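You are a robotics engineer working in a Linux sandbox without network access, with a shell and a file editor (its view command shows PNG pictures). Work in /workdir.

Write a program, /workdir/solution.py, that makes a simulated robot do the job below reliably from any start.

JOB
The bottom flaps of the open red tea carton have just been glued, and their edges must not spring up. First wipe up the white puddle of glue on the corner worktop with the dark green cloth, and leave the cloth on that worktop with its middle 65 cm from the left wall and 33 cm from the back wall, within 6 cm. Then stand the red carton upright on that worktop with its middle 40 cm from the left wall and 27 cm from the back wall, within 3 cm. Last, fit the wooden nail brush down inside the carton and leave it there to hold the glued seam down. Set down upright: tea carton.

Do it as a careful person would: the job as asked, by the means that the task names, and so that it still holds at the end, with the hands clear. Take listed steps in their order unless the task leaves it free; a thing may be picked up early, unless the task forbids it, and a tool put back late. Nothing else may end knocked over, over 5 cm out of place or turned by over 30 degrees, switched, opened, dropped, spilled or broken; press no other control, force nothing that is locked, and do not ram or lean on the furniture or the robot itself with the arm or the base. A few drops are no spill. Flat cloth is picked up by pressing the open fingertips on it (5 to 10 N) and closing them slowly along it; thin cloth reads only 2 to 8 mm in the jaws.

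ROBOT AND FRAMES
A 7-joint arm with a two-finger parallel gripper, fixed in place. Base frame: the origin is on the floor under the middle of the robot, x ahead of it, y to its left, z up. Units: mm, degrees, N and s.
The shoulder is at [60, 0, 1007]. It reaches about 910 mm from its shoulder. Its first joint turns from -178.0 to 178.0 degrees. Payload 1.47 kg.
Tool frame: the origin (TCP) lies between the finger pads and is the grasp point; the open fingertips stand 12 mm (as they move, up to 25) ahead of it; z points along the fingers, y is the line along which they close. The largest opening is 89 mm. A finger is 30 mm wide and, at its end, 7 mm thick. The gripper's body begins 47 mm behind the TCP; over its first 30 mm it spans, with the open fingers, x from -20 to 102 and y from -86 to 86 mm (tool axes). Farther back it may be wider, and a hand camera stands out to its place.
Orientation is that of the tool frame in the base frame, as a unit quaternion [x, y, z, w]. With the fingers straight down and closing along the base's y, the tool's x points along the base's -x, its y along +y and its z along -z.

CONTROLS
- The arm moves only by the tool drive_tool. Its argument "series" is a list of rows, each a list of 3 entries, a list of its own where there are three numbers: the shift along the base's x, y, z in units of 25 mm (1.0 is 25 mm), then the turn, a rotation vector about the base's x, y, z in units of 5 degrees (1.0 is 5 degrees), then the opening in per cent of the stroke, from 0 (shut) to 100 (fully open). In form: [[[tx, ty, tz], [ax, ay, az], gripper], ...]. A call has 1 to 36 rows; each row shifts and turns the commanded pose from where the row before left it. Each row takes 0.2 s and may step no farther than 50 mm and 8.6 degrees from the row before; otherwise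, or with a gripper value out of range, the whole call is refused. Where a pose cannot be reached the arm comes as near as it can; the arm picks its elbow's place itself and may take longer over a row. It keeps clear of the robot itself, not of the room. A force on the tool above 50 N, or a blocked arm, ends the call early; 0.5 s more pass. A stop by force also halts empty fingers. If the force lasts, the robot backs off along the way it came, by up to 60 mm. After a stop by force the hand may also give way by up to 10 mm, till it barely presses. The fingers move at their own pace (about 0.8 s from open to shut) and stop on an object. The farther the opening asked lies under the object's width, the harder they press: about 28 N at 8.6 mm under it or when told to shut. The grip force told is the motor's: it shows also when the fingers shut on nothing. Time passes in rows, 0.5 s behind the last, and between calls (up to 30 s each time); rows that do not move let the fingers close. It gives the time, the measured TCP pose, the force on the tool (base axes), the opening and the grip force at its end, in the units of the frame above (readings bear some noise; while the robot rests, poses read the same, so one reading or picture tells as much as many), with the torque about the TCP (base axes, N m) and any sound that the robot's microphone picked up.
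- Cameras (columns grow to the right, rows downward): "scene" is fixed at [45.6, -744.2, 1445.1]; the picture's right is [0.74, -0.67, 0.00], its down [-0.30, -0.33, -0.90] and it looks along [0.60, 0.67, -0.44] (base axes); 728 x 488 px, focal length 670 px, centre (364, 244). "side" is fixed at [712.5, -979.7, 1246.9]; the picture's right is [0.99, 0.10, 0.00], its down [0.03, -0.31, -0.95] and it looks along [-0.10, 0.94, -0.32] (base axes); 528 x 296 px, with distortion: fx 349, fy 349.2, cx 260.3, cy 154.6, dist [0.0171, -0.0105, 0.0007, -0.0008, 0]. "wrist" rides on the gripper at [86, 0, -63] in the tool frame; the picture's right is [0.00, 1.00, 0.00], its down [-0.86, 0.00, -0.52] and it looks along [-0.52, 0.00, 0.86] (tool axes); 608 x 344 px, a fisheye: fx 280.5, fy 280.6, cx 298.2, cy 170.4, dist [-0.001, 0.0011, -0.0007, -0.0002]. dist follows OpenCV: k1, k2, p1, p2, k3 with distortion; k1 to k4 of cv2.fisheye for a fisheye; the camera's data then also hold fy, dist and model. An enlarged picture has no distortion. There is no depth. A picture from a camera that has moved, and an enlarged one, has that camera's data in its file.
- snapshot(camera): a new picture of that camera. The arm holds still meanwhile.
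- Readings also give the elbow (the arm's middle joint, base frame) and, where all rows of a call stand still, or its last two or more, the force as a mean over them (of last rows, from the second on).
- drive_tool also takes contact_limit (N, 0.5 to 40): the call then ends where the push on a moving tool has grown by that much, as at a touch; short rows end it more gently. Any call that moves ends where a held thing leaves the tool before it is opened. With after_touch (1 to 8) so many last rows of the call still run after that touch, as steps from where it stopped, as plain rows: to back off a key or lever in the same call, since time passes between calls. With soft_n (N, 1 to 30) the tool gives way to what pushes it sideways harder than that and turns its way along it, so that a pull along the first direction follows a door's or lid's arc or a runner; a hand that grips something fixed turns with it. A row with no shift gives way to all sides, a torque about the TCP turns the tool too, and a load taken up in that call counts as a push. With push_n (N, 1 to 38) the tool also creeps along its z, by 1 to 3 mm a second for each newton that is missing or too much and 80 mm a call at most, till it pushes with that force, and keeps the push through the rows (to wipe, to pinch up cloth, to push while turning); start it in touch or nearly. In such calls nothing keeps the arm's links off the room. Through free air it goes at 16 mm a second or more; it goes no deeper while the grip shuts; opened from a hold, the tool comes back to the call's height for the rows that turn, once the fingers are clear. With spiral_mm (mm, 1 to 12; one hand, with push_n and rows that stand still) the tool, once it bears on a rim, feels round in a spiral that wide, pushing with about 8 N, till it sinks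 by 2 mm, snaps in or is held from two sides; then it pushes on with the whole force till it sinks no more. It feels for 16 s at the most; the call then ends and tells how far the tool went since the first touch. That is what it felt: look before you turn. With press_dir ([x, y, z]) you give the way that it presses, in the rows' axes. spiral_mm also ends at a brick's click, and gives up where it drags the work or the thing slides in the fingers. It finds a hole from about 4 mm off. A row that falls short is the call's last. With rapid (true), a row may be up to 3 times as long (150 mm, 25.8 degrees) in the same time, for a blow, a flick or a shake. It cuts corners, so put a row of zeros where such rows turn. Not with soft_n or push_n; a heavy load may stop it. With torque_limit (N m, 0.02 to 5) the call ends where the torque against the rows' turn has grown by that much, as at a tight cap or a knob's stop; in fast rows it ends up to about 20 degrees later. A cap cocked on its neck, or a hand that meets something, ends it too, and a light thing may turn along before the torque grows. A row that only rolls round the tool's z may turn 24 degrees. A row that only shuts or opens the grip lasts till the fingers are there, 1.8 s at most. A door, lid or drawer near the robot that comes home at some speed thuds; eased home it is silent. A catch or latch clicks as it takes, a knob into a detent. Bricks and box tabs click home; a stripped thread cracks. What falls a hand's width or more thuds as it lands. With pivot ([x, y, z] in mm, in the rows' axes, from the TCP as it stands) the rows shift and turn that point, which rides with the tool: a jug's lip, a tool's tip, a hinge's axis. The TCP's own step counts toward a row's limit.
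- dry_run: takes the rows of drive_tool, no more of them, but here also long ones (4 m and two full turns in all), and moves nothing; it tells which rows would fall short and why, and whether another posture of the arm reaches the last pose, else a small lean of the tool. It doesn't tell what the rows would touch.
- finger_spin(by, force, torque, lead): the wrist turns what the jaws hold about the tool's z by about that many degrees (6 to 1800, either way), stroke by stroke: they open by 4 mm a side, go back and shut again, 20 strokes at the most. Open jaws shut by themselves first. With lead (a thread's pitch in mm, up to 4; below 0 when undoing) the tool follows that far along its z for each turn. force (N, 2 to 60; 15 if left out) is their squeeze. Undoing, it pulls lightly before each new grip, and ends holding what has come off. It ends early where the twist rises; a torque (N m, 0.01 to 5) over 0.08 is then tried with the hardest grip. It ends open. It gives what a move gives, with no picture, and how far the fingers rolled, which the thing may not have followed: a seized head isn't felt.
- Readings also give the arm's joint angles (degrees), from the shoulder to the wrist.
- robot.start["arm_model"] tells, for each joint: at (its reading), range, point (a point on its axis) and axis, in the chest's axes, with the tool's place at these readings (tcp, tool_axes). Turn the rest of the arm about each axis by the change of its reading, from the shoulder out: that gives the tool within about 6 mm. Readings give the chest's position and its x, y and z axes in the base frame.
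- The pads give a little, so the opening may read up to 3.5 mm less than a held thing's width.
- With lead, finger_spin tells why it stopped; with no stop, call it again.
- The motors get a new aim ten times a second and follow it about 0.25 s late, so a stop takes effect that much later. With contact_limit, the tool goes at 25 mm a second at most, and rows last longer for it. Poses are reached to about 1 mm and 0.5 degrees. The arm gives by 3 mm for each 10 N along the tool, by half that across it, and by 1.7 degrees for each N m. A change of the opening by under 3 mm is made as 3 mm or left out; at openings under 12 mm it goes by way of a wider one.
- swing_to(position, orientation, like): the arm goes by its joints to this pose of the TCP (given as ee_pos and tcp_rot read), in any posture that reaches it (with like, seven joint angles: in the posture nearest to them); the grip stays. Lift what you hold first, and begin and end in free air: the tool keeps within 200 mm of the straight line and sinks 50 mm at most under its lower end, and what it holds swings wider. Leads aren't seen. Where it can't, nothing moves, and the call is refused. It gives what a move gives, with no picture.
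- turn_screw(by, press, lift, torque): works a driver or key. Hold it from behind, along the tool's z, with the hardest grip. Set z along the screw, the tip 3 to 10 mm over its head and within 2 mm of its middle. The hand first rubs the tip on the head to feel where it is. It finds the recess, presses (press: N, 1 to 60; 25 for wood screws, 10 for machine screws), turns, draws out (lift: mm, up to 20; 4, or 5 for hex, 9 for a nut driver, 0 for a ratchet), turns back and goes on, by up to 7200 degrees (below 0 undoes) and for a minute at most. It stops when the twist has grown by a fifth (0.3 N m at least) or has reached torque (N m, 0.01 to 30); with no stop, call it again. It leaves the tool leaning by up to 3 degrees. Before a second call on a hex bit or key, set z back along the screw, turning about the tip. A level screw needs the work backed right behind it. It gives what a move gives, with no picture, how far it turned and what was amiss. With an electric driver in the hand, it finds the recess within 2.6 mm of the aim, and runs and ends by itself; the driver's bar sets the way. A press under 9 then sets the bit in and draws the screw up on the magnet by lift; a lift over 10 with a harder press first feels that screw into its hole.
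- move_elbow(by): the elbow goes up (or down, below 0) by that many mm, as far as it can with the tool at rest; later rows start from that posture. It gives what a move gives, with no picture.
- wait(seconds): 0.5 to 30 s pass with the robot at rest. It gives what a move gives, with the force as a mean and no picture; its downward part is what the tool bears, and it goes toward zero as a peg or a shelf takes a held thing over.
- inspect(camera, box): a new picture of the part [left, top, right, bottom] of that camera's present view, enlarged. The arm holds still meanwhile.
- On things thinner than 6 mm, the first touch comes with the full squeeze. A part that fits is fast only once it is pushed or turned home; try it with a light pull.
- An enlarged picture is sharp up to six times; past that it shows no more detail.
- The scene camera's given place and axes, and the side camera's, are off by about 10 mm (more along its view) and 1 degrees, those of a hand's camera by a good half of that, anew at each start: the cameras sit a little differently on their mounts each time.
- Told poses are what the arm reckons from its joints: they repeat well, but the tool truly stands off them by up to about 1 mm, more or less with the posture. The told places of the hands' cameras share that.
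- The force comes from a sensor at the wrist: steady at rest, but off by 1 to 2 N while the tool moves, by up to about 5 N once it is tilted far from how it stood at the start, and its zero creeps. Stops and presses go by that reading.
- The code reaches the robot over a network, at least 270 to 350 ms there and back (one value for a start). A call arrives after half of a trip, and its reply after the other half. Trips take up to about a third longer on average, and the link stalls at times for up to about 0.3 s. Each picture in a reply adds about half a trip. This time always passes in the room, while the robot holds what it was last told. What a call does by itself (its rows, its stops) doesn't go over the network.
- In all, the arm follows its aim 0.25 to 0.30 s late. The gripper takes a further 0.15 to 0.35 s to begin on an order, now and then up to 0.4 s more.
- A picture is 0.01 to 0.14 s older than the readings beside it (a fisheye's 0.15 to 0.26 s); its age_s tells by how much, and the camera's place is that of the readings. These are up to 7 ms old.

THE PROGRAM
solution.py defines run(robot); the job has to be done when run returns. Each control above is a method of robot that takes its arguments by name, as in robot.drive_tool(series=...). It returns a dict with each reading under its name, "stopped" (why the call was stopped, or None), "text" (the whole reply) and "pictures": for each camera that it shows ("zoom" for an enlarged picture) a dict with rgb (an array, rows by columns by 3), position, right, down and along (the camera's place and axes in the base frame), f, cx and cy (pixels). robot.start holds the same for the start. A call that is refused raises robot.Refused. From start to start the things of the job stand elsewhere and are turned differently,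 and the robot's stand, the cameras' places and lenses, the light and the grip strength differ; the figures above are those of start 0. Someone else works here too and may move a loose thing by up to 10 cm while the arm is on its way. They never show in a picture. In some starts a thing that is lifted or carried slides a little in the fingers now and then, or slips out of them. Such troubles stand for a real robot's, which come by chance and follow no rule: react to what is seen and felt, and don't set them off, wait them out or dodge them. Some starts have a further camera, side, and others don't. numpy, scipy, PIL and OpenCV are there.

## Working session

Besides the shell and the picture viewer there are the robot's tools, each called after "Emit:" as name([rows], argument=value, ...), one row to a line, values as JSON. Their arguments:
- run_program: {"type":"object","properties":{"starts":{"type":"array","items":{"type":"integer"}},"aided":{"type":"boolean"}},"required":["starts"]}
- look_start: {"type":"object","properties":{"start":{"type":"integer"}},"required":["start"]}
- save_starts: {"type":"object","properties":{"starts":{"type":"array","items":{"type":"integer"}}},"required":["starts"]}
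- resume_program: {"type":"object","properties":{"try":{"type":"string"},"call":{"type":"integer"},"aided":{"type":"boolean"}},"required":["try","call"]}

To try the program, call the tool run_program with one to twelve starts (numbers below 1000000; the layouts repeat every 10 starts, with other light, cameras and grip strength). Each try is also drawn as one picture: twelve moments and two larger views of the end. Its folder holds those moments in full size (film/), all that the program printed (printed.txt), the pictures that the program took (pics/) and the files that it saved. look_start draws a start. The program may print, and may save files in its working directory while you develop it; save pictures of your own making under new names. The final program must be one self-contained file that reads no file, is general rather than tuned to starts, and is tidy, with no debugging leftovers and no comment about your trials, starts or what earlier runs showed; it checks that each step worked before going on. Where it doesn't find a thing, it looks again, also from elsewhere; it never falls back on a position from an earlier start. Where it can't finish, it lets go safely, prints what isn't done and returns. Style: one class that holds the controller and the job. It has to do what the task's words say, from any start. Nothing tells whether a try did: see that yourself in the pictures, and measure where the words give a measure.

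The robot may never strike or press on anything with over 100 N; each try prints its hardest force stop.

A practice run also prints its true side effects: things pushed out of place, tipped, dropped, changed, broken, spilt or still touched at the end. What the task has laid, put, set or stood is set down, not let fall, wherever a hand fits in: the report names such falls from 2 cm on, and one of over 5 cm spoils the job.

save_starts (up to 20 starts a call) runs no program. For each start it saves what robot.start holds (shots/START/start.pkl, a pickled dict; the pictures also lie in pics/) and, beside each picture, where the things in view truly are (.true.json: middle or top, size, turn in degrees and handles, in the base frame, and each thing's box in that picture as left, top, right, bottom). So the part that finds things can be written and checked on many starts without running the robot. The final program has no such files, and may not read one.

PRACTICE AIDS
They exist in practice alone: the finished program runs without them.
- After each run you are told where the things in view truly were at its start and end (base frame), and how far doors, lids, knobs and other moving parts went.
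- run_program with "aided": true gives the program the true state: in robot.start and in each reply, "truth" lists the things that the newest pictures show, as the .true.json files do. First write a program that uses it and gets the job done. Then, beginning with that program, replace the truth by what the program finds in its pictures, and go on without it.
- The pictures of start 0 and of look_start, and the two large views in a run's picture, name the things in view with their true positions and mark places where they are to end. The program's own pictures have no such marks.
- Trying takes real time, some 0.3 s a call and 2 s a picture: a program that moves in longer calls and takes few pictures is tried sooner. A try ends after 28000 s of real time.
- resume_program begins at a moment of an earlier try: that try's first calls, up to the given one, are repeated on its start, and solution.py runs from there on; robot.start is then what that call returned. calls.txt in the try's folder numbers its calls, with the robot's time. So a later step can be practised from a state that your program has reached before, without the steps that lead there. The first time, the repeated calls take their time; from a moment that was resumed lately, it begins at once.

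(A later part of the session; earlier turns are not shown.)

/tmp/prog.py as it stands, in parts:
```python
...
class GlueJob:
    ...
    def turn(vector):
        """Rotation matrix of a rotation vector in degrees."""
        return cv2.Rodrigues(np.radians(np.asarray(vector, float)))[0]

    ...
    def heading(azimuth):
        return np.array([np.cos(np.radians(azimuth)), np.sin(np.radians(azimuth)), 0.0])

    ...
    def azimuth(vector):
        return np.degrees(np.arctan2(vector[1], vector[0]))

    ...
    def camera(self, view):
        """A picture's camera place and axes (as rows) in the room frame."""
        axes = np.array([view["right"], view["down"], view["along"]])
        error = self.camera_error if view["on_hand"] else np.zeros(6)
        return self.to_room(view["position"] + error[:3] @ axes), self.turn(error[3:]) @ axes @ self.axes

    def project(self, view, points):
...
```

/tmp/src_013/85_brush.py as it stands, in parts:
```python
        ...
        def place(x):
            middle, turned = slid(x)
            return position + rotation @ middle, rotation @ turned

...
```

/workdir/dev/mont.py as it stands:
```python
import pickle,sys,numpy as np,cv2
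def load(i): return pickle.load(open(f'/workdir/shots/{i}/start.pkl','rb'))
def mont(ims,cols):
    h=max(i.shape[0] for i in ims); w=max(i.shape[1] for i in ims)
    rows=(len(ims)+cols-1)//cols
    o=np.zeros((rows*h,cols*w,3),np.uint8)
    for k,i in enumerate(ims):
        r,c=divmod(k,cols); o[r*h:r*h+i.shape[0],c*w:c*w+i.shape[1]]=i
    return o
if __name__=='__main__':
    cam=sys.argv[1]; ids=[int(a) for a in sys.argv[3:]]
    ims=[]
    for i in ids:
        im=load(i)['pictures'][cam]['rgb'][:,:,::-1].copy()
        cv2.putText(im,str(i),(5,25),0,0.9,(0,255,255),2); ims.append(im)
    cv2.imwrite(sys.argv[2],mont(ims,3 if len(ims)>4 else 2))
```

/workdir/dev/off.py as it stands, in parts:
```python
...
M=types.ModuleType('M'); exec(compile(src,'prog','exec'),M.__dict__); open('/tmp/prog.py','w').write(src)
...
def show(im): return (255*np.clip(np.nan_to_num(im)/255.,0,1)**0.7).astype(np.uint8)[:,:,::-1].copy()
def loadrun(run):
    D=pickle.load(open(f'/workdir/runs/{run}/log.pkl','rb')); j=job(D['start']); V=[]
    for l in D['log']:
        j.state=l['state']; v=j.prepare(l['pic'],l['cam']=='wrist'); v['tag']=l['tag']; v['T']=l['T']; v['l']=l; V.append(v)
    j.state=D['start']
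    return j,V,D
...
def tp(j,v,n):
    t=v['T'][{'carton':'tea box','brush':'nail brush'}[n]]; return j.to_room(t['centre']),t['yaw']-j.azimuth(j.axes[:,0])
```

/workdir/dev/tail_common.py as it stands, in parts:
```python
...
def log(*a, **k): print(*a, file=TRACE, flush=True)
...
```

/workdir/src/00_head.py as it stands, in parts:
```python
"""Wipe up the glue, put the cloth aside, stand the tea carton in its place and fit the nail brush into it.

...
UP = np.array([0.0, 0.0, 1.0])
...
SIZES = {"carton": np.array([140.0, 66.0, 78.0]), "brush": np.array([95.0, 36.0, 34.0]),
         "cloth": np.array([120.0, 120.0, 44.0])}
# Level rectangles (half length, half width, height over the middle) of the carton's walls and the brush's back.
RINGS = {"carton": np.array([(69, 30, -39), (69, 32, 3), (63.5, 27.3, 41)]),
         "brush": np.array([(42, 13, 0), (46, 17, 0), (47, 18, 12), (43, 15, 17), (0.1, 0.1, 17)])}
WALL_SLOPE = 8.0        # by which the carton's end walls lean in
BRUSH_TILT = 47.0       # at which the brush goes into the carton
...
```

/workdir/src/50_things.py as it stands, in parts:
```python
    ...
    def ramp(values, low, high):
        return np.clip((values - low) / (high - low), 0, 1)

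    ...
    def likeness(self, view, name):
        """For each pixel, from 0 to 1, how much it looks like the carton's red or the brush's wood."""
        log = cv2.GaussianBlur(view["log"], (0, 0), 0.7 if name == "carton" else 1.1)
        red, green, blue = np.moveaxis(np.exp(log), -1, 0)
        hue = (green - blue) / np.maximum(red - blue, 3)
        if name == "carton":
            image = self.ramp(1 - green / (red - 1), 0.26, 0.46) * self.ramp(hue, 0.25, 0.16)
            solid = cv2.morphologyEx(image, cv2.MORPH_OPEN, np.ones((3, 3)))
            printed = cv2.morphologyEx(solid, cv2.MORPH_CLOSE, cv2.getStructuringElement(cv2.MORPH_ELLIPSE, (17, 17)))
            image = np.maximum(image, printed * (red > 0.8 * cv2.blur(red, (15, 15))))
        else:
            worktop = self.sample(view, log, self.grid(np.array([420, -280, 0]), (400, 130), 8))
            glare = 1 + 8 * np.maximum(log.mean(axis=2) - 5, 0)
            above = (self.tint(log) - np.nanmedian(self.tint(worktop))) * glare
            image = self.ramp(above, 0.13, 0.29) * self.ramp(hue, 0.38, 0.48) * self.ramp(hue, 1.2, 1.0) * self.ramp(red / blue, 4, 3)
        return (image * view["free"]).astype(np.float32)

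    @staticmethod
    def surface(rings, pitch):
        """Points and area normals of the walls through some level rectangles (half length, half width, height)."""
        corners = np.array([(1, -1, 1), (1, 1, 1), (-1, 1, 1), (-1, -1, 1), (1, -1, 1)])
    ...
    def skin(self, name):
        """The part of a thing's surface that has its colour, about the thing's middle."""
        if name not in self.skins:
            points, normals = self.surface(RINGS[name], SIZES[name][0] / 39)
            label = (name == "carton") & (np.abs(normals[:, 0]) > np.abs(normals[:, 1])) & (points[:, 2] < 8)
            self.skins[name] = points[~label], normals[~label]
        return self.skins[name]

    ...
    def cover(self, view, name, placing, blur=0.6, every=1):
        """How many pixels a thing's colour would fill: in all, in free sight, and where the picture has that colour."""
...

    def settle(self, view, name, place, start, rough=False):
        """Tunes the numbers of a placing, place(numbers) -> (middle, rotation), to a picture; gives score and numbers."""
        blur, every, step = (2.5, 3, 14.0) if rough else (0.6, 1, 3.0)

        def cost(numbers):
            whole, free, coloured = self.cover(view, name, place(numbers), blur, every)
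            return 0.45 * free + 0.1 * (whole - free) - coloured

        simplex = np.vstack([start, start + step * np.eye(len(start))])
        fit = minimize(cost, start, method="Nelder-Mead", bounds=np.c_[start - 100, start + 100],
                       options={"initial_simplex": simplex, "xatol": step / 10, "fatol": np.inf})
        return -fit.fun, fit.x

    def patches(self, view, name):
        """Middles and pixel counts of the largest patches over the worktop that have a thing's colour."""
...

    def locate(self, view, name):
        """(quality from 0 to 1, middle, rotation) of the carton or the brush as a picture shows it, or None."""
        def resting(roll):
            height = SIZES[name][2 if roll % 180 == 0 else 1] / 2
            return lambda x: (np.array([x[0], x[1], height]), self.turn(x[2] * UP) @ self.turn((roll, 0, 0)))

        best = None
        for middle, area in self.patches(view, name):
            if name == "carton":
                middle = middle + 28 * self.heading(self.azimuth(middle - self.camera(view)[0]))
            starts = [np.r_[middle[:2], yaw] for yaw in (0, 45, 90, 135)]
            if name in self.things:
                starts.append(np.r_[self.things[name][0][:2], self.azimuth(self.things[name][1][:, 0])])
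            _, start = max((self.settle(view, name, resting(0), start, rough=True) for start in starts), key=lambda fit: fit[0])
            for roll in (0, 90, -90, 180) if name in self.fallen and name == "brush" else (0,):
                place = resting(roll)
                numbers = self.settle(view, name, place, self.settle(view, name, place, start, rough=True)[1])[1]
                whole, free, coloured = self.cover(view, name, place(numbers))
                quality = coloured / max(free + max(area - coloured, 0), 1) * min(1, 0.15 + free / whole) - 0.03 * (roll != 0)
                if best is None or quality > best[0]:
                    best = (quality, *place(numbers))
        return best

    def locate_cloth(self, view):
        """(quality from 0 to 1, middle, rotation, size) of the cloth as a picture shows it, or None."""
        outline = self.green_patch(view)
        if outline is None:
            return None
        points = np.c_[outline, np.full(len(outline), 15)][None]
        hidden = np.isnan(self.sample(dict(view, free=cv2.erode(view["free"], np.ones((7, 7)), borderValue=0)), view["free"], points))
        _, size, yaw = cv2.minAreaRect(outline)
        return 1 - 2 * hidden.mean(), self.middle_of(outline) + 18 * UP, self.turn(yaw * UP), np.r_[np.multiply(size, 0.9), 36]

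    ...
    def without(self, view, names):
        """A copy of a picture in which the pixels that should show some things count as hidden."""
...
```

View /workdir/view/a.png

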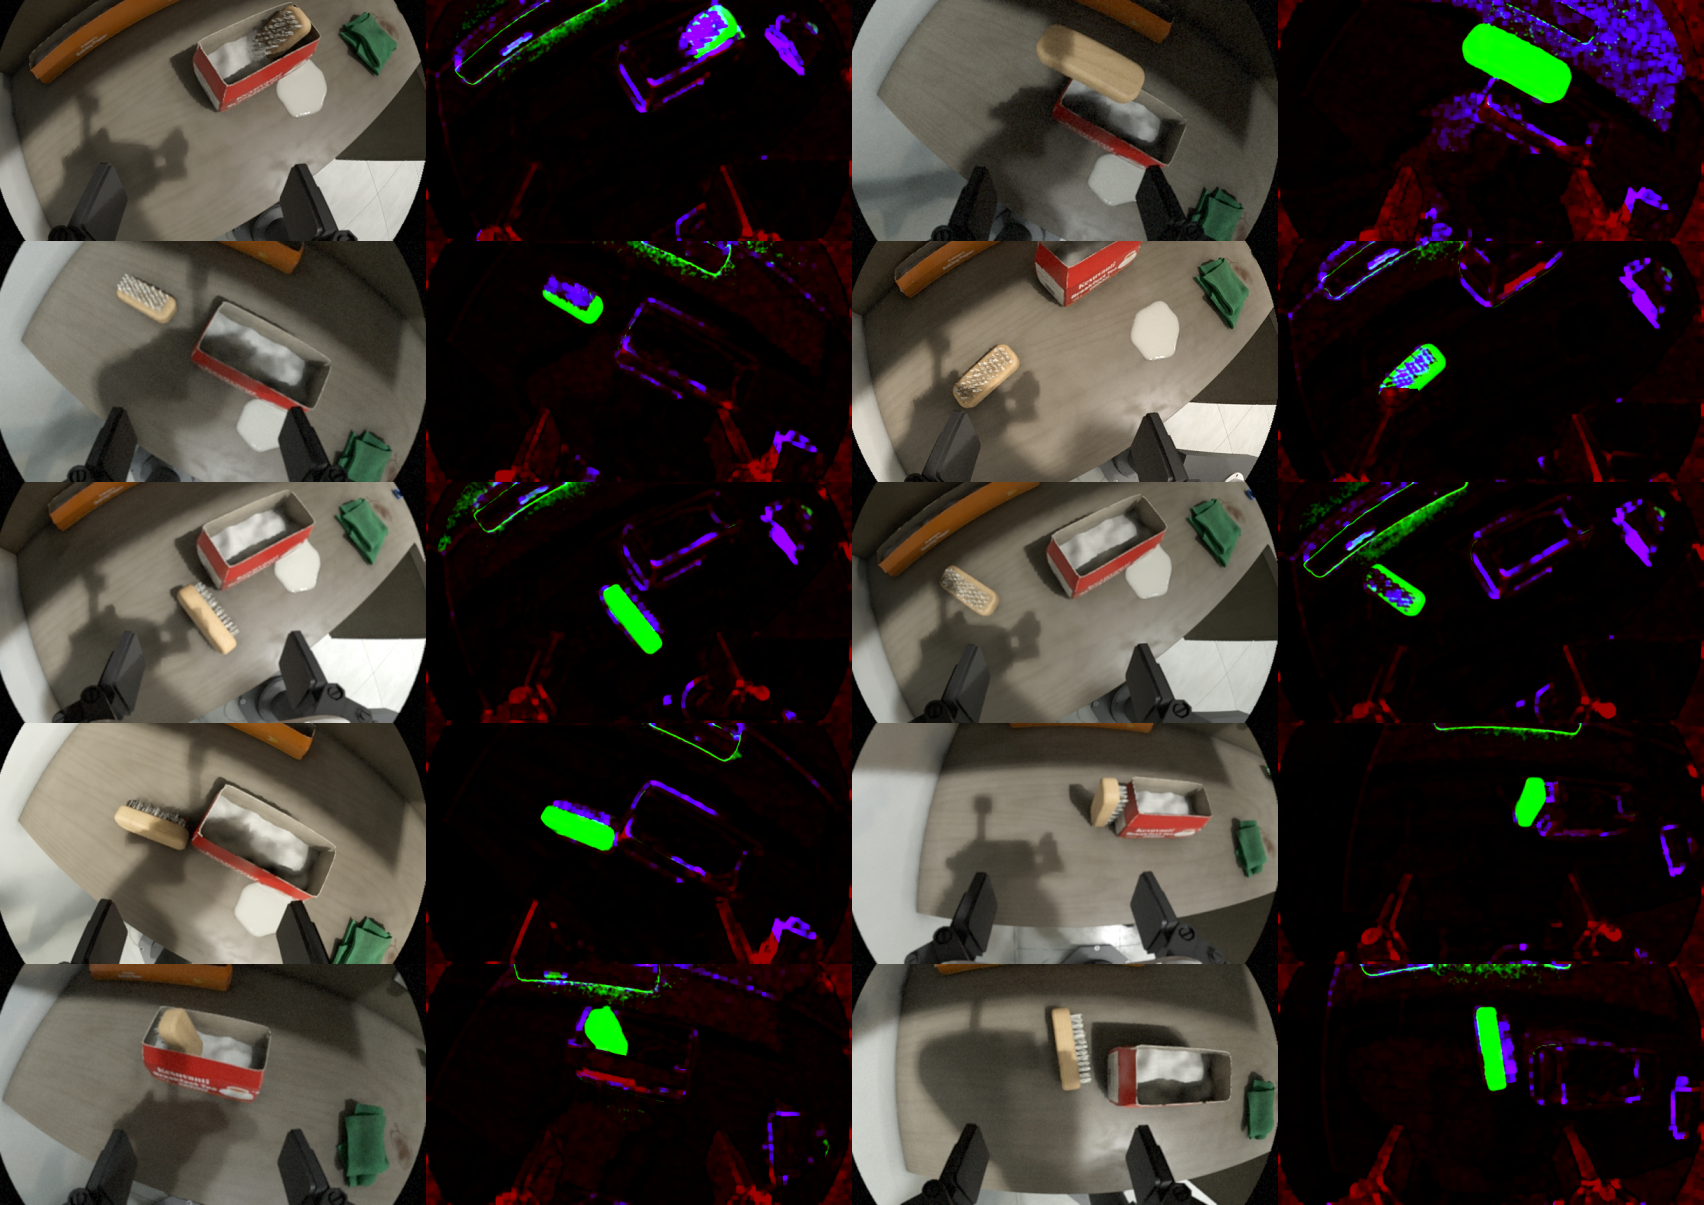

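```bash
cd /workdir && cp -r src /tmp/src_017 && python - <<'EOF'
p='src/00_head.py'; s=open(p).read()
s=s.replace('''# Level rectangles (half length, half width, height over the middle) of the carton's walls and the brush's back.
RINGS = {"carton": np.array([(69, 30, -39), (69, 32, 3), (63.5, 27.3, 41)]),
         "brush": np.array([(42, 13, 0), (46, 17, 0), (47, 18, 12), (43, 15, 17), (0.1, 0.1, 17)])}
''','''# Level rectangles (half length, half width, height over the middle) of the carton's walls, of the brush's wooden
# back, and of the brush with its bristles, which is much the same bar whichever side is up.
RINGS = {"carton": np.array([(69, 30, -39), (69, 32, 3), (63.5, 27.3, 41)]),
         "brush": np.array([(42, 13, 0), (46, 17, 0), (47, 18, 12), (43, 15, 17), (0.1, 0.1, 17)]),
         "bar": np.array([(0.1, 0.1, -16), (41, 13, -16), (45, 17, -9), (45, 17, 9), (41, 13, 16), (0.1, 0.1, 16)])}
''')
open(p,'w').write(s)
p='src/50_things.py'; s=open(p).read()
s=s.replace('''        """For each pixel, from 0 to 1, how much it looks like the carton's red or the brush's wood."""''','''        """For each pixel, from 0 to 1, how much it looks like the carton's red, the brush's wood or its bristles."""''')
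s=s.replace('''self.ramp(red / blue, 4, 3)
''','''self.ramp(red / blue, 4, 3)
        if name == "bar":
            grey = np.log(np.exp(view["log"]).mean(axis=2) + 25)
            stripes = ndimage.grey_closing(grey, 7) - ndimage.grey_opening(grey, 7)
            image = np.maximum(image, self.ramp(ndimage.grey_opening(cv2.blur(stripes, (3, 3)), 7), 0.06, 0.13))
''')
s=s.replace("self.surface(RINGS[name], SIZES[name][0] / 39)","self.surface(RINGS[name], RINGS[name][:, 0].max() / 19.4)")
s=s.replace('''    def settle(self, view, name, place, start, rough=False):
        """Tunes the numbers of a placing, place(numbers) -> (middle, rotation), to a picture; gives score and numbers."""
        blur, every, step = (2.5, 3, 14.0) if rough else (0.6, 1, 3.0)

        def cost(numbers):
            whole, free, coloured = self.cover(view, name, place(numbers), blur, every)
''','''    def settle(self, views, name, place, start, rough=False):
        """Tunes the numbers of a placing, place(numbers) -> (middle, rotation), to pictures; gives score and numbers."""
        blur, every, step = (2.5, 3, 14.0) if rough else (0.6, 1, 3.0)

        def cost(numbers):
            whole, free, coloured = sum(self.cover(view, name, place(numbers), blur, every) for view in views)
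''')
a=s.index("    def locate(self, view, name):"); b=s.index("    def locate_cloth")
s=s[:a]+'''    def best_fit(self, views, name, place, starts):
        """The placing that fits some pictures best, tuned from the most promising of some starting numbers."""
        rough = max((self.settle(views, name, place, start, rough=True) for start in starts), key=lambda fit: fit[0])
        return place(self.settle(views, name, place, self.settle(views, name, place, rough[1], rough=True)[1])[1])

    def locate(self, view, name):
        """(quality from 0 to 1, middle, rotation) of the carton or the brush as a picture shows it, or None."""
        def resting(numbers):
            return np.r_[numbers[:2], SIZES[name][2] / 2], self.turn(numbers[2] * UP)

        fits = []
        for middle, area in self.patches(view, name):
            if name == "carton":
                middle = middle + 28 * self.heading(self.azimuth(middle - self.camera(view)[0]))
            starts = [np.r_[middle[:2], yaw] for yaw in (0, 45, 90, 135)]
            if name in self.things:
                starts.append(np.r_[self.things[name][0][:2], self.azimuth(self.things[name][1][:, 0])])
            placing = self.best_fit([view], name, resting, starts)
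            whole, free, coloured = self.cover(view, name, placing)
            fits.append((coloured / max(free + max(area - coloured, 0), 1) * min(1, 0.15 + free / whole), *placing))
        return max(fits, key=lambda fit: fit[0], default=None)

    def locate_fallen(self, views, seen_at):
        """(quality from 0 to 1, middle, rotation) of a brush that may lie, lean or stand, from several pictures.

        seen_at is where the first picture's ray through it meets the worktop.
        """
        def free_placing(numbers):
            return numbers[:3], self.turn(numbers[3] * UP) @ self.turn((0, -numbers[4], 0))

        views = [dict(view, free=np.maximum(self.without(view, ["carton"])["free"], self.likeness(view, "bar")))
                 for view in views]
        ray = self.camera(views[0])[0] - seen_at
        ways = [(17, yaw, 0) for yaw in (0, 45, 90, 135)] + [(97, 0, 0), (55, 0, 60), (55, 0, 90), (55, 180, 60)]
        starts = [np.r_[seen_at + ray * (height - seen_at[2]) / ray[2], yaw, tilt] for height, yaw, tilt in ways]
        placing = self.best_fit(views, "bar", free_placing, starts)
        covers = [self.cover(view, "bar", placing) for view in views]
        return min(coloured / (free + 0.1 * whole) for whole, free, coloured in covers), *placing

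'''+s[b:]
open(p,'w').write(s)
EOF
cat > /tmp/br2.py <<'EOF'
from off import *
import time,itertools
ims=[]
cases=[('018_start%d'%i,None) for i in (0,1,3,4,5,6,7,8,9)]+[('017_start7',(21,19,22)),('017_start5',(19,)),('017_start4',(19,21))]
for run,idx in cases:
    j,V,D=loadrun(run)
    W=[V[i] for i in idx] if idx else [v for v in V if v['tag']=='drop']
    if not idx: W=[W[-1],W[-4],W[-3]]
    l=W[0]['l']; j.axes,j.origin,j.camera_error=l['axes'],l['origin'],l['err']
    T=W[-1]['T']; c,y=tp(j,W[-1],'carton'); j.things={'carton':(c,j.turn(y*UP),M.SIZES['carton'])}
    b,by=tp(j,W[-1],'brush'); tb=T['nail brush']
    P=j.patches(W[0],'brush'); print(run,'true',b.round(),round(by%180),tb.get('tilt'),'patches',[(p.round().tolist(),int(a)) for p,a in P])
    for p,a in P[:3]:
        t=time.time(); q,m,R=j.locate_fallen(W,p); print('    q %.2f'%q,m.round(),'err',(m-b).round(),'yaw %.0f tilt %.0f'%(j.azimuth(R[:,0])%180,np.degrees(np.arcsin(R[2,0]))),'%.1fs'%(time.time()-t))
        if a==P[0][1]:
          for v in W[-2:] if len(W)>1 else W*2:
            im=show(v['rgb']); im[...,0]=np.maximum(im[...,0],200*j.likeness(v,'bar')); C=np.array(list(itertools.product((-47,47),(-18,18),(-17,17))))
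            px=j.project(v,m+C@R.T).astype(int)
            for a_,b_ in itertools.combinations(range(8),2):
                if bin(a_^b_).count('1')==1: cv2.line(im,tuple(map(int,px[a_])),tuple(map(int,px[b_])),(0,255,255),1)
            ims.append(im)
cv2.imwrite('/workdir/view/a.png',mont([cv2.resize(i,None,fx=.65,fy=.65,interpolation=cv2.INTER_AREA) for i in ims],4))
EOF
OMP_NUM_THREADS=1 dev/py /tmp/br2.py
```

```text
018_start0 true [ 131. -314.   16.] 134 0 patches [([133.0, -315.0, 20.0], 3078)]
    q 0.86 [ 133. -315.   20.] err [ 2. -1.  4.] yaw 135 tilt 1 1.3s
018_start1 true [ 424. -263.   51.] 177 122 patches [([495.0, -244.0, 20.0], 903)]
    q 0.87 [ 429. -265.   62.] err [ 5. -3. 11.] yaw 143 tilt -72 1.1s
018_start3 true [ 346. -254.   96.] 2 3 patches [([386.0, -195.0, 20.0], 4994), ([216.0, -119.0, 20.0], 64)]
    q 0.88 [ 345. -257.  104.] err [-1. -3.  8.] yaw 1 tilt -1 1.1s
    q 0.00 [ 118.  173. -161.] err [-228.  427. -257.] yaw 112 tilt -38 1.0s
018_start4 true [ 232. -324.   18.] 1 0 patches [([232.0, -323.0, 20.0], 4106), ([196.0, -120.0, 20.0], 225)]
    q 0.86 [ 235. -324.   29.] err [ 3. -1. 11.] yaw 1 tilt -5 1.0s
    q 0.00 [156. -25. -80.] err [-76. 299. -98.] yaw 108 tilt -45 0.8s
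018_start5 true [ 226. -261.   19.] 177 180 patches [([233.0, -274.0, 20.0], 1784), ([199.0, -119.0, 20.0], 88)]
    q 0.83 [ 228. -263.   17.] err [ 2. -2. -3.] yaw 177 tilt -2 1.0s
    q 0.00 [  89.  178. -276.] err [-138.  439. -295.] yaw 116 tilt 44 1.0s
018_start6 true [ 227. -270.   18.] 11 180 patches [([223.0, -281.0, 20.0], 2033), ([259.0, -84.0, 20.0], 69)]
    q 0.84 [ 227. -270.   12.] err [ 0.  1. -6.] yaw 9 tilt 6 0.9s
    q 0.00 [ 236.   79. -114.] err [   9.  349. -132.] yaw 110 tilt -40 0.9s
018_start7 true [ 301. -322.   18.] 97 77 patches [([296.0, -326.0, 20.0], 2896), ([248.0, -69.0, 20.0], 121)]
    q 0.80 [ 300. -323.   15.] err [-1. -1. -3.] yaw 99 tilt -1 1.2s
    q 0.00 [ 209.  132. -159.] err [ -92.  454. -177.] yaw 96 tilt -40 1.1s
018_start8 true [ 215. -221.   18.] 119 180 patches [([221.0, -240.0, 20.0], 1158), ([190.0, -118.0, 20.0], 185)]
    q 0.76 [ 215. -221.   10.] err [-0. -0. -8.] yaw 119 tilt 1 1.0s
    q 0.22 [ 263.   13. -168.] err [  48.  234. -186.] yaw 86 tilt 50 0.9s
018_start9 true [ 278. -304.   18.] 9 77 patches [([278.0, -310.0, 20.0], 3343), ([206.0, -119.0, 20.0], 163)]
    q 0.84 [ 279. -305.   23.] err [ 1. -1.  6.] yaw 10 tilt 6 0.9s
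    q 0.00 [ 139.  182. -261.] err [-139.  487. -279.] yaw 118 tilt 42 1.1s
017_start7 true [ 313. -272.   48.] 1 90 patches [([316.0, -254.0, 20.0], 2111)]
    q 0.82 [ 312. -274.   50.] err [-1. -2.  1.] yaw 1 tilt 89 0.9s
017_start5 true [ 368. -268.   50.] 1 72 patches [([349.0, -233.0, 20.0], 2882), ([197.0, -122.0, 20.0], 152)]
    q 0.87 [ 367. -268.   65.] err [-1. -0. 15.] yaw 90 tilt -72 0.4s
    q 0.48 [ 96. -12. -80.] err [-272.  256. -131.] yaw 130 tilt 34 0.4s
017_start4 true [ 284. -239.   19.] 98 90 patches [([276.0, -245.0, 20.0], 1760), ([202.0, -121.0, 20.0], 186)]
    q 0.77 [ 284. -240.   21.] err [-0. -2.  2.] yaw 99 tilt 3 0.8s
    q 0.77 [ 284. -241.   21.] err [-0. -2.  2.] yaw 99 tilt 3 0.6s
```

View /workdir/view/a.png

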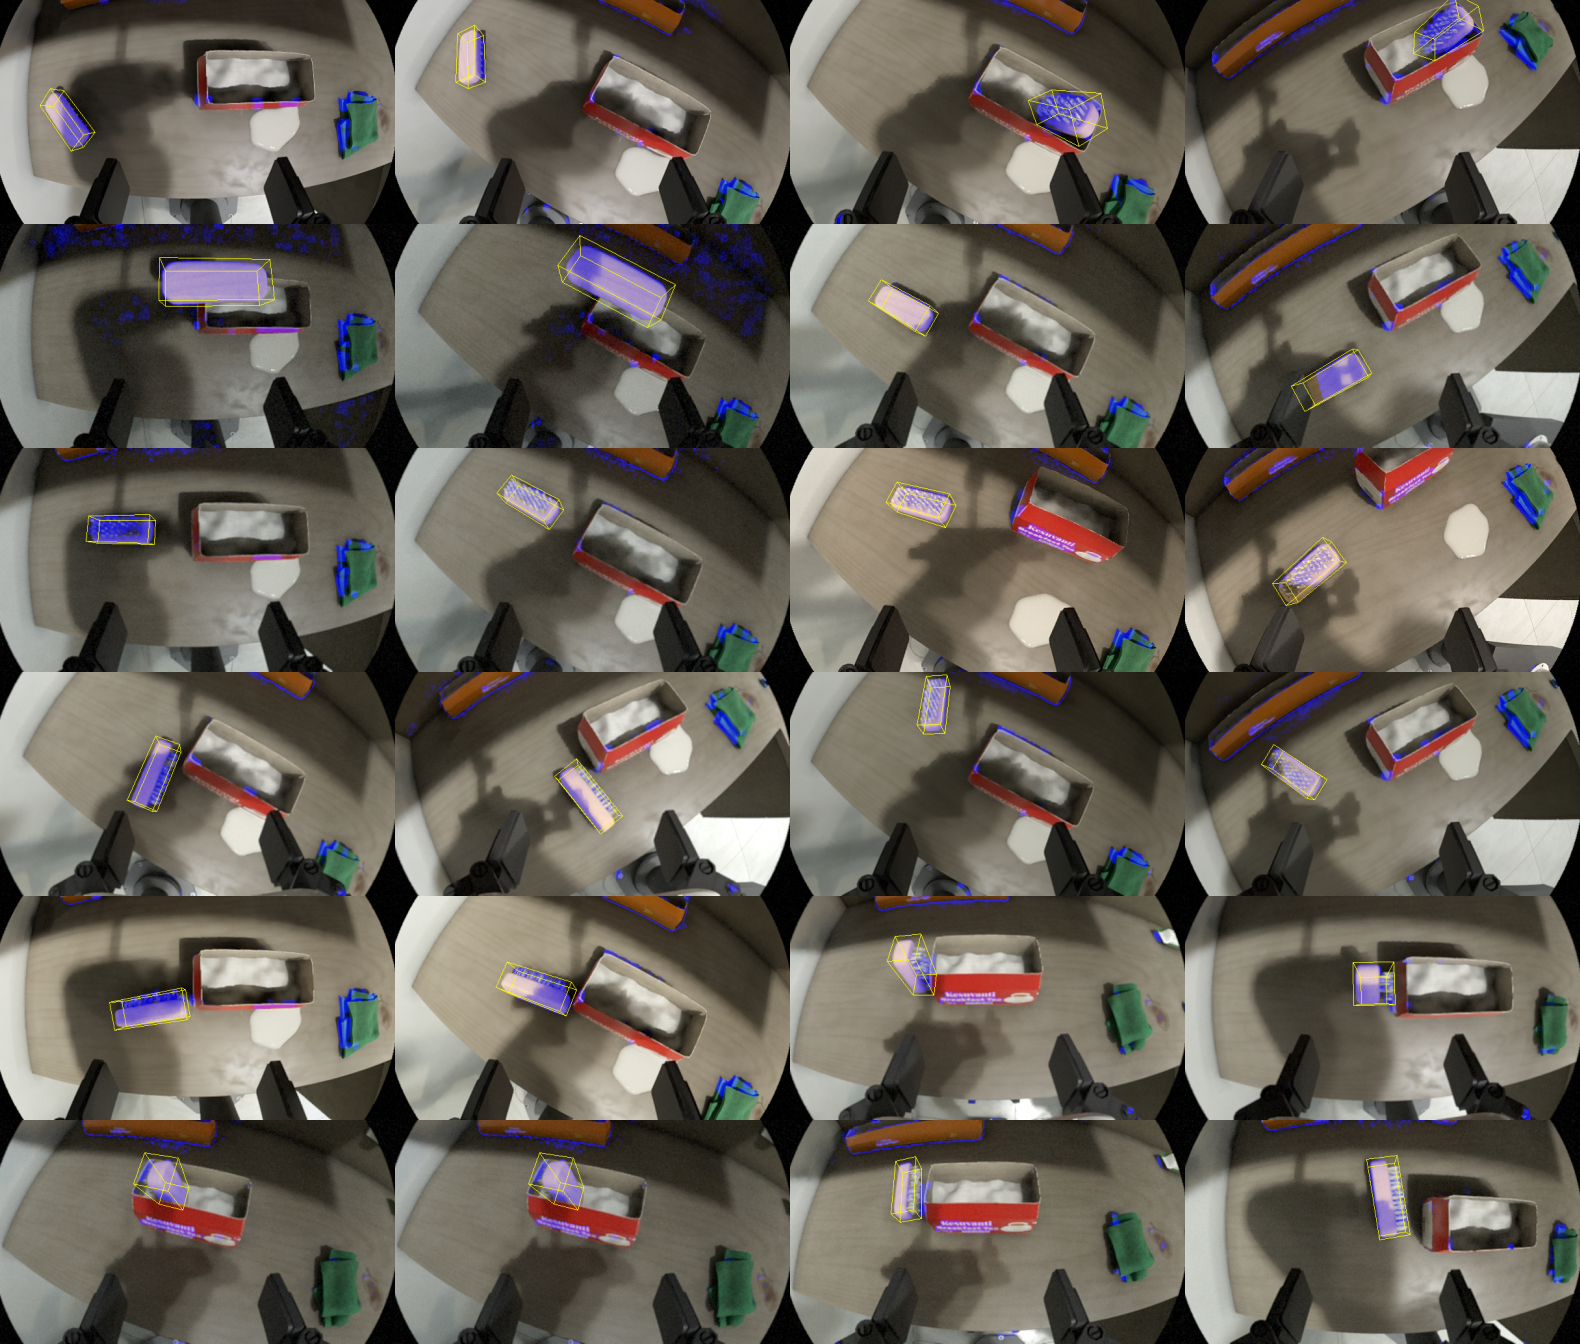

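```bash
cd /workdir && python - <<'EOF'
p='src/50_things.py'; s=open(p).read()
s=s.replace('''        """The placing that fits some pictures best, tuned from the most promising of some starting numbers."""
        rough = max((self.settle(views, name, place, start, rough=True) for start in starts), key=lambda fit: fit[0])
        return place(self.settle(views, name, place, self.settle(views, name, place, rough[1], rough=True)[1])[1])
''','''        """Score and placing of the best fit to some pictures, tuned from the most promising of some first numbers."""
        _, numbers = max((self.settle(views, name, place, start, True) for start in starts), key=lambda fit: fit[0])
        for rough in (True, False):
            score, numbers = self.settle(views, name, place, numbers, rough)
        return score, place(numbers)
''')
s=s.replace("def settle(self, views, name, place, start, rough=False):","def settle(self, views, name, place, start, rough):")
s=s.replace("placing = self.best_fit([view], name, resting, starts)","_, placing = self.best_fit([view], name, resting, starts)")
a=s.index("    def locate_fallen"); b=s.index("    def locate_cloth")
s=s[:a]+'''    def note_fallen_brush(self, views):
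        """Notes how the brush lies on the worktop or the carton's rim, or leans; tells whether the pictures show it."""
        _, carton, (_, _, rim) = self.things["carton"]

        def lying(height):
            return lambda numbers: (np.r_[numbers[:2], height], self.turn(numbers[2] * UP))

        def leaning(numbers):
            rotation = carton @ self.turn((0, -np.clip(numbers[2], 35, 145), 0))
            return np.r_[numbers[:2], np.abs(rotation[2]) @ SIZES["brush"] / 2], rotation

        ways = [(lying(18), (0, 45, 90, 135)), (lying(rim + 19), (0, 45, 135)), (leaning, (60, 90, 120))]
        seen = self.patches(views[0], "brush")
        if not seen:
            return False
        ray = self.camera(views[0])[0] - seen[0][0]
        views = [dict(view, free=np.maximum(self.without(view, ["carton"])["free"], self.likeness(view, "bar")))
                 for view in views]
        fits = []
        for place, angles in ways:
            spot = seen[0][0] + ray / ray[2] * (place((0, 0, 90))[0][2] - seen[0][0][2])
            fits.append(self.best_fit(views, "bar", place, [np.r_[spot[:2], angle] for angle in angles]))
        _, placing = max(fits, key=lambda fit: fit[0])
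        covers = [self.cover(view, "bar", placing) for view in views]
        if any(coloured < 0.55 * (free + 0.1 * whole) for whole, free, coloured in covers):
            return False
        self.things["brush"] = (*placing, SIZES["brush"])
        return True

'''+s[b:]
open(p,'w').write(s)
EOF
cat > /tmp/br2.py <<'EOF'
from off import *
import time,itertools
cases=[('018_start%d'%i,None) for i in (0,1,2,3,4,5,6,7,8,9)]+[('017_start7',(21,19,22)),('017_start5',(19,)),('017_start4',(19,21))]
for run,idx in cases:
    j,V,D=loadrun(run)
    A=[V[i] for i in idx] if idx else [v for v in V if v['tag']=='drop']
    W=A if idx else [A[-1],A[-4],A[-3]]
    l=W[0]['l']; j.axes,j.origin,j.camera_error=l['axes'],l['origin'],l['err']
    T=W[-1]['T']; c,y=tp(j,W[-1],'carton')
    b,by=tp(j,W[-1],'brush'); tb=T['nail brush']
    print(run,'true',b.round(),round(by%180),tb.get('tilt'))
    for X in [W]+[[v] for v in A]:
        j.things={'carton':(c,j.turn(y*UP),M.SIZES['carton'])}
        if j.note_fallen_brush(X):
            m,R,_=j.things['brush']; print('    %d:'%len(X),(m-b).round().astype(int),'y%.0f t%.0f'%(j.azimuth(R[:,0])%180,np.degrees(np.arcsin(R[2,0]))),end='')
        else: print('    %d: no'%len(X),end='')
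    print()
EOF
OMP_NUM_THREADS=1 dev/py /tmp/br2.py
```

```text
018_start0 true [ 131. -314.   16.] 134 0
    3: [ 1 -1  2] y134 t0    1: [1 0 2] y136 t0    1: [ 0 -2  2] y135 t0    1: [2 0 2] y138 t0    1: [ 0  8 30] y2 t47    1: [1 0 2] y135 t0
018_start1 true [ 424. -263.   51.] 177 122
    3: [ 7 -1  0] y180 t66    1: [-11 -53  46] y46 t0    1: [ 8 -3  0] y180 t70    1: [ 8 -1  0] y180 t70    1: [-20 -20  46] y23 t0    1: [-29 -50  46] y39 t0    1: [-35 -34  46] y34 t0
018_start2 true [ 419. -276.   21.] 175 180
    3: no    1: no    1: no    1: no    1: no
018_start3 true [ 346. -254.   96.] 2 3
    3: [-1  0  1] y0 t0    1: [-1 -1  1] y1 t0    1: [-1  0  1] y1 t0    1: [-1  1  1] y1 t0    1: [0 2 1] y0 t0
018_start4 true [ 232. -324.   18.] 1 0
    3: [ 5 -1 23] y0 t35    1: [-1  2  0] y2 t0    1: [18  1 32] y0 t64    1: [-1  0  0] y2 t0    1: [ 8 -1 23] y0 t35    1: [-1  3  0] y0 t0    1: [ 4 -2 23] y0 t35
018_start5 true [ 226. -261.   19.] 177 180
    3: [ 2 -3 -1] y177 t0    1: [20 -6 31] y1 t68    1: [20 -7 22] y1 t35    1: [  9 -10  22] y1 t35    1: [ 1 -3 -1] y177 t0
018_start6 true [ 227. -270.   18.] 11 180
    3: [ 1 -1  0] y11 t0    1: [ 5 -2  0] y9 t0    1: [17  1 24] y9 t36    1: [4 0 0] y11 t0    1: [14 -5 23] y9 t35    1: [ 3 -3  0] y11 t0    1: [-1 -3  0] y12 t0
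018_start7 true [ 301. -322.   18.] 97 77
    3: [-1 -2  0] y99 t0    1: [14 -8 32] y0 t68    1: [ 2 -2  0] y98 t0    1: [ 0 -1  0] y97 t0    1: [-1 -2  0] y99 t0    1: [ 1 -2  0] y98 t0    1: [-3 -2  0] y99 t0
018_start8 true [ 215. -221.   18.] 119 180
    3: [ 2 -4  0] y118 t0    1: [ 4 -4  0] y119 t0    1: [ 3 -2  0] y119 t0    1: [ 4 -3  0] y120 t0    1: [ 2 -3  0] y118 t0    1: [ 4 -6  0] y118 t0    1: [ 0 -5  0] y118 t0
018_start9 true [ 278. -304.   18.] 9 77
    3: [ 1 -1  0] y10 t0    1: [16  4 23] y1 t35    1: [ 2 -2  0] y8 t0    1: [ 1 -3 23] y1 t35    1: [-4 -8 23] y1 t35
017_start7 true [ 313. -272.   48.] 1 90
    3: [-1 -2  0] y1 t89    1: [0 0 1] y1 t86    1: [10 -6  2] y1 t67    1: [-5 -2  1] y1 t83
017_start5 true [ 368. -268.   50.] 1 72
    1: [ 12 -29  47] y124 t0    1: [ 12 -29  47] y124 t0
017_start4 true [ 284. -239.   19.] 98 90
    2: [ 0  0 -1] y100 t0    1: [ 80 -75  78] y164 t0    1: [ 0  0 -1] y99 t0
```

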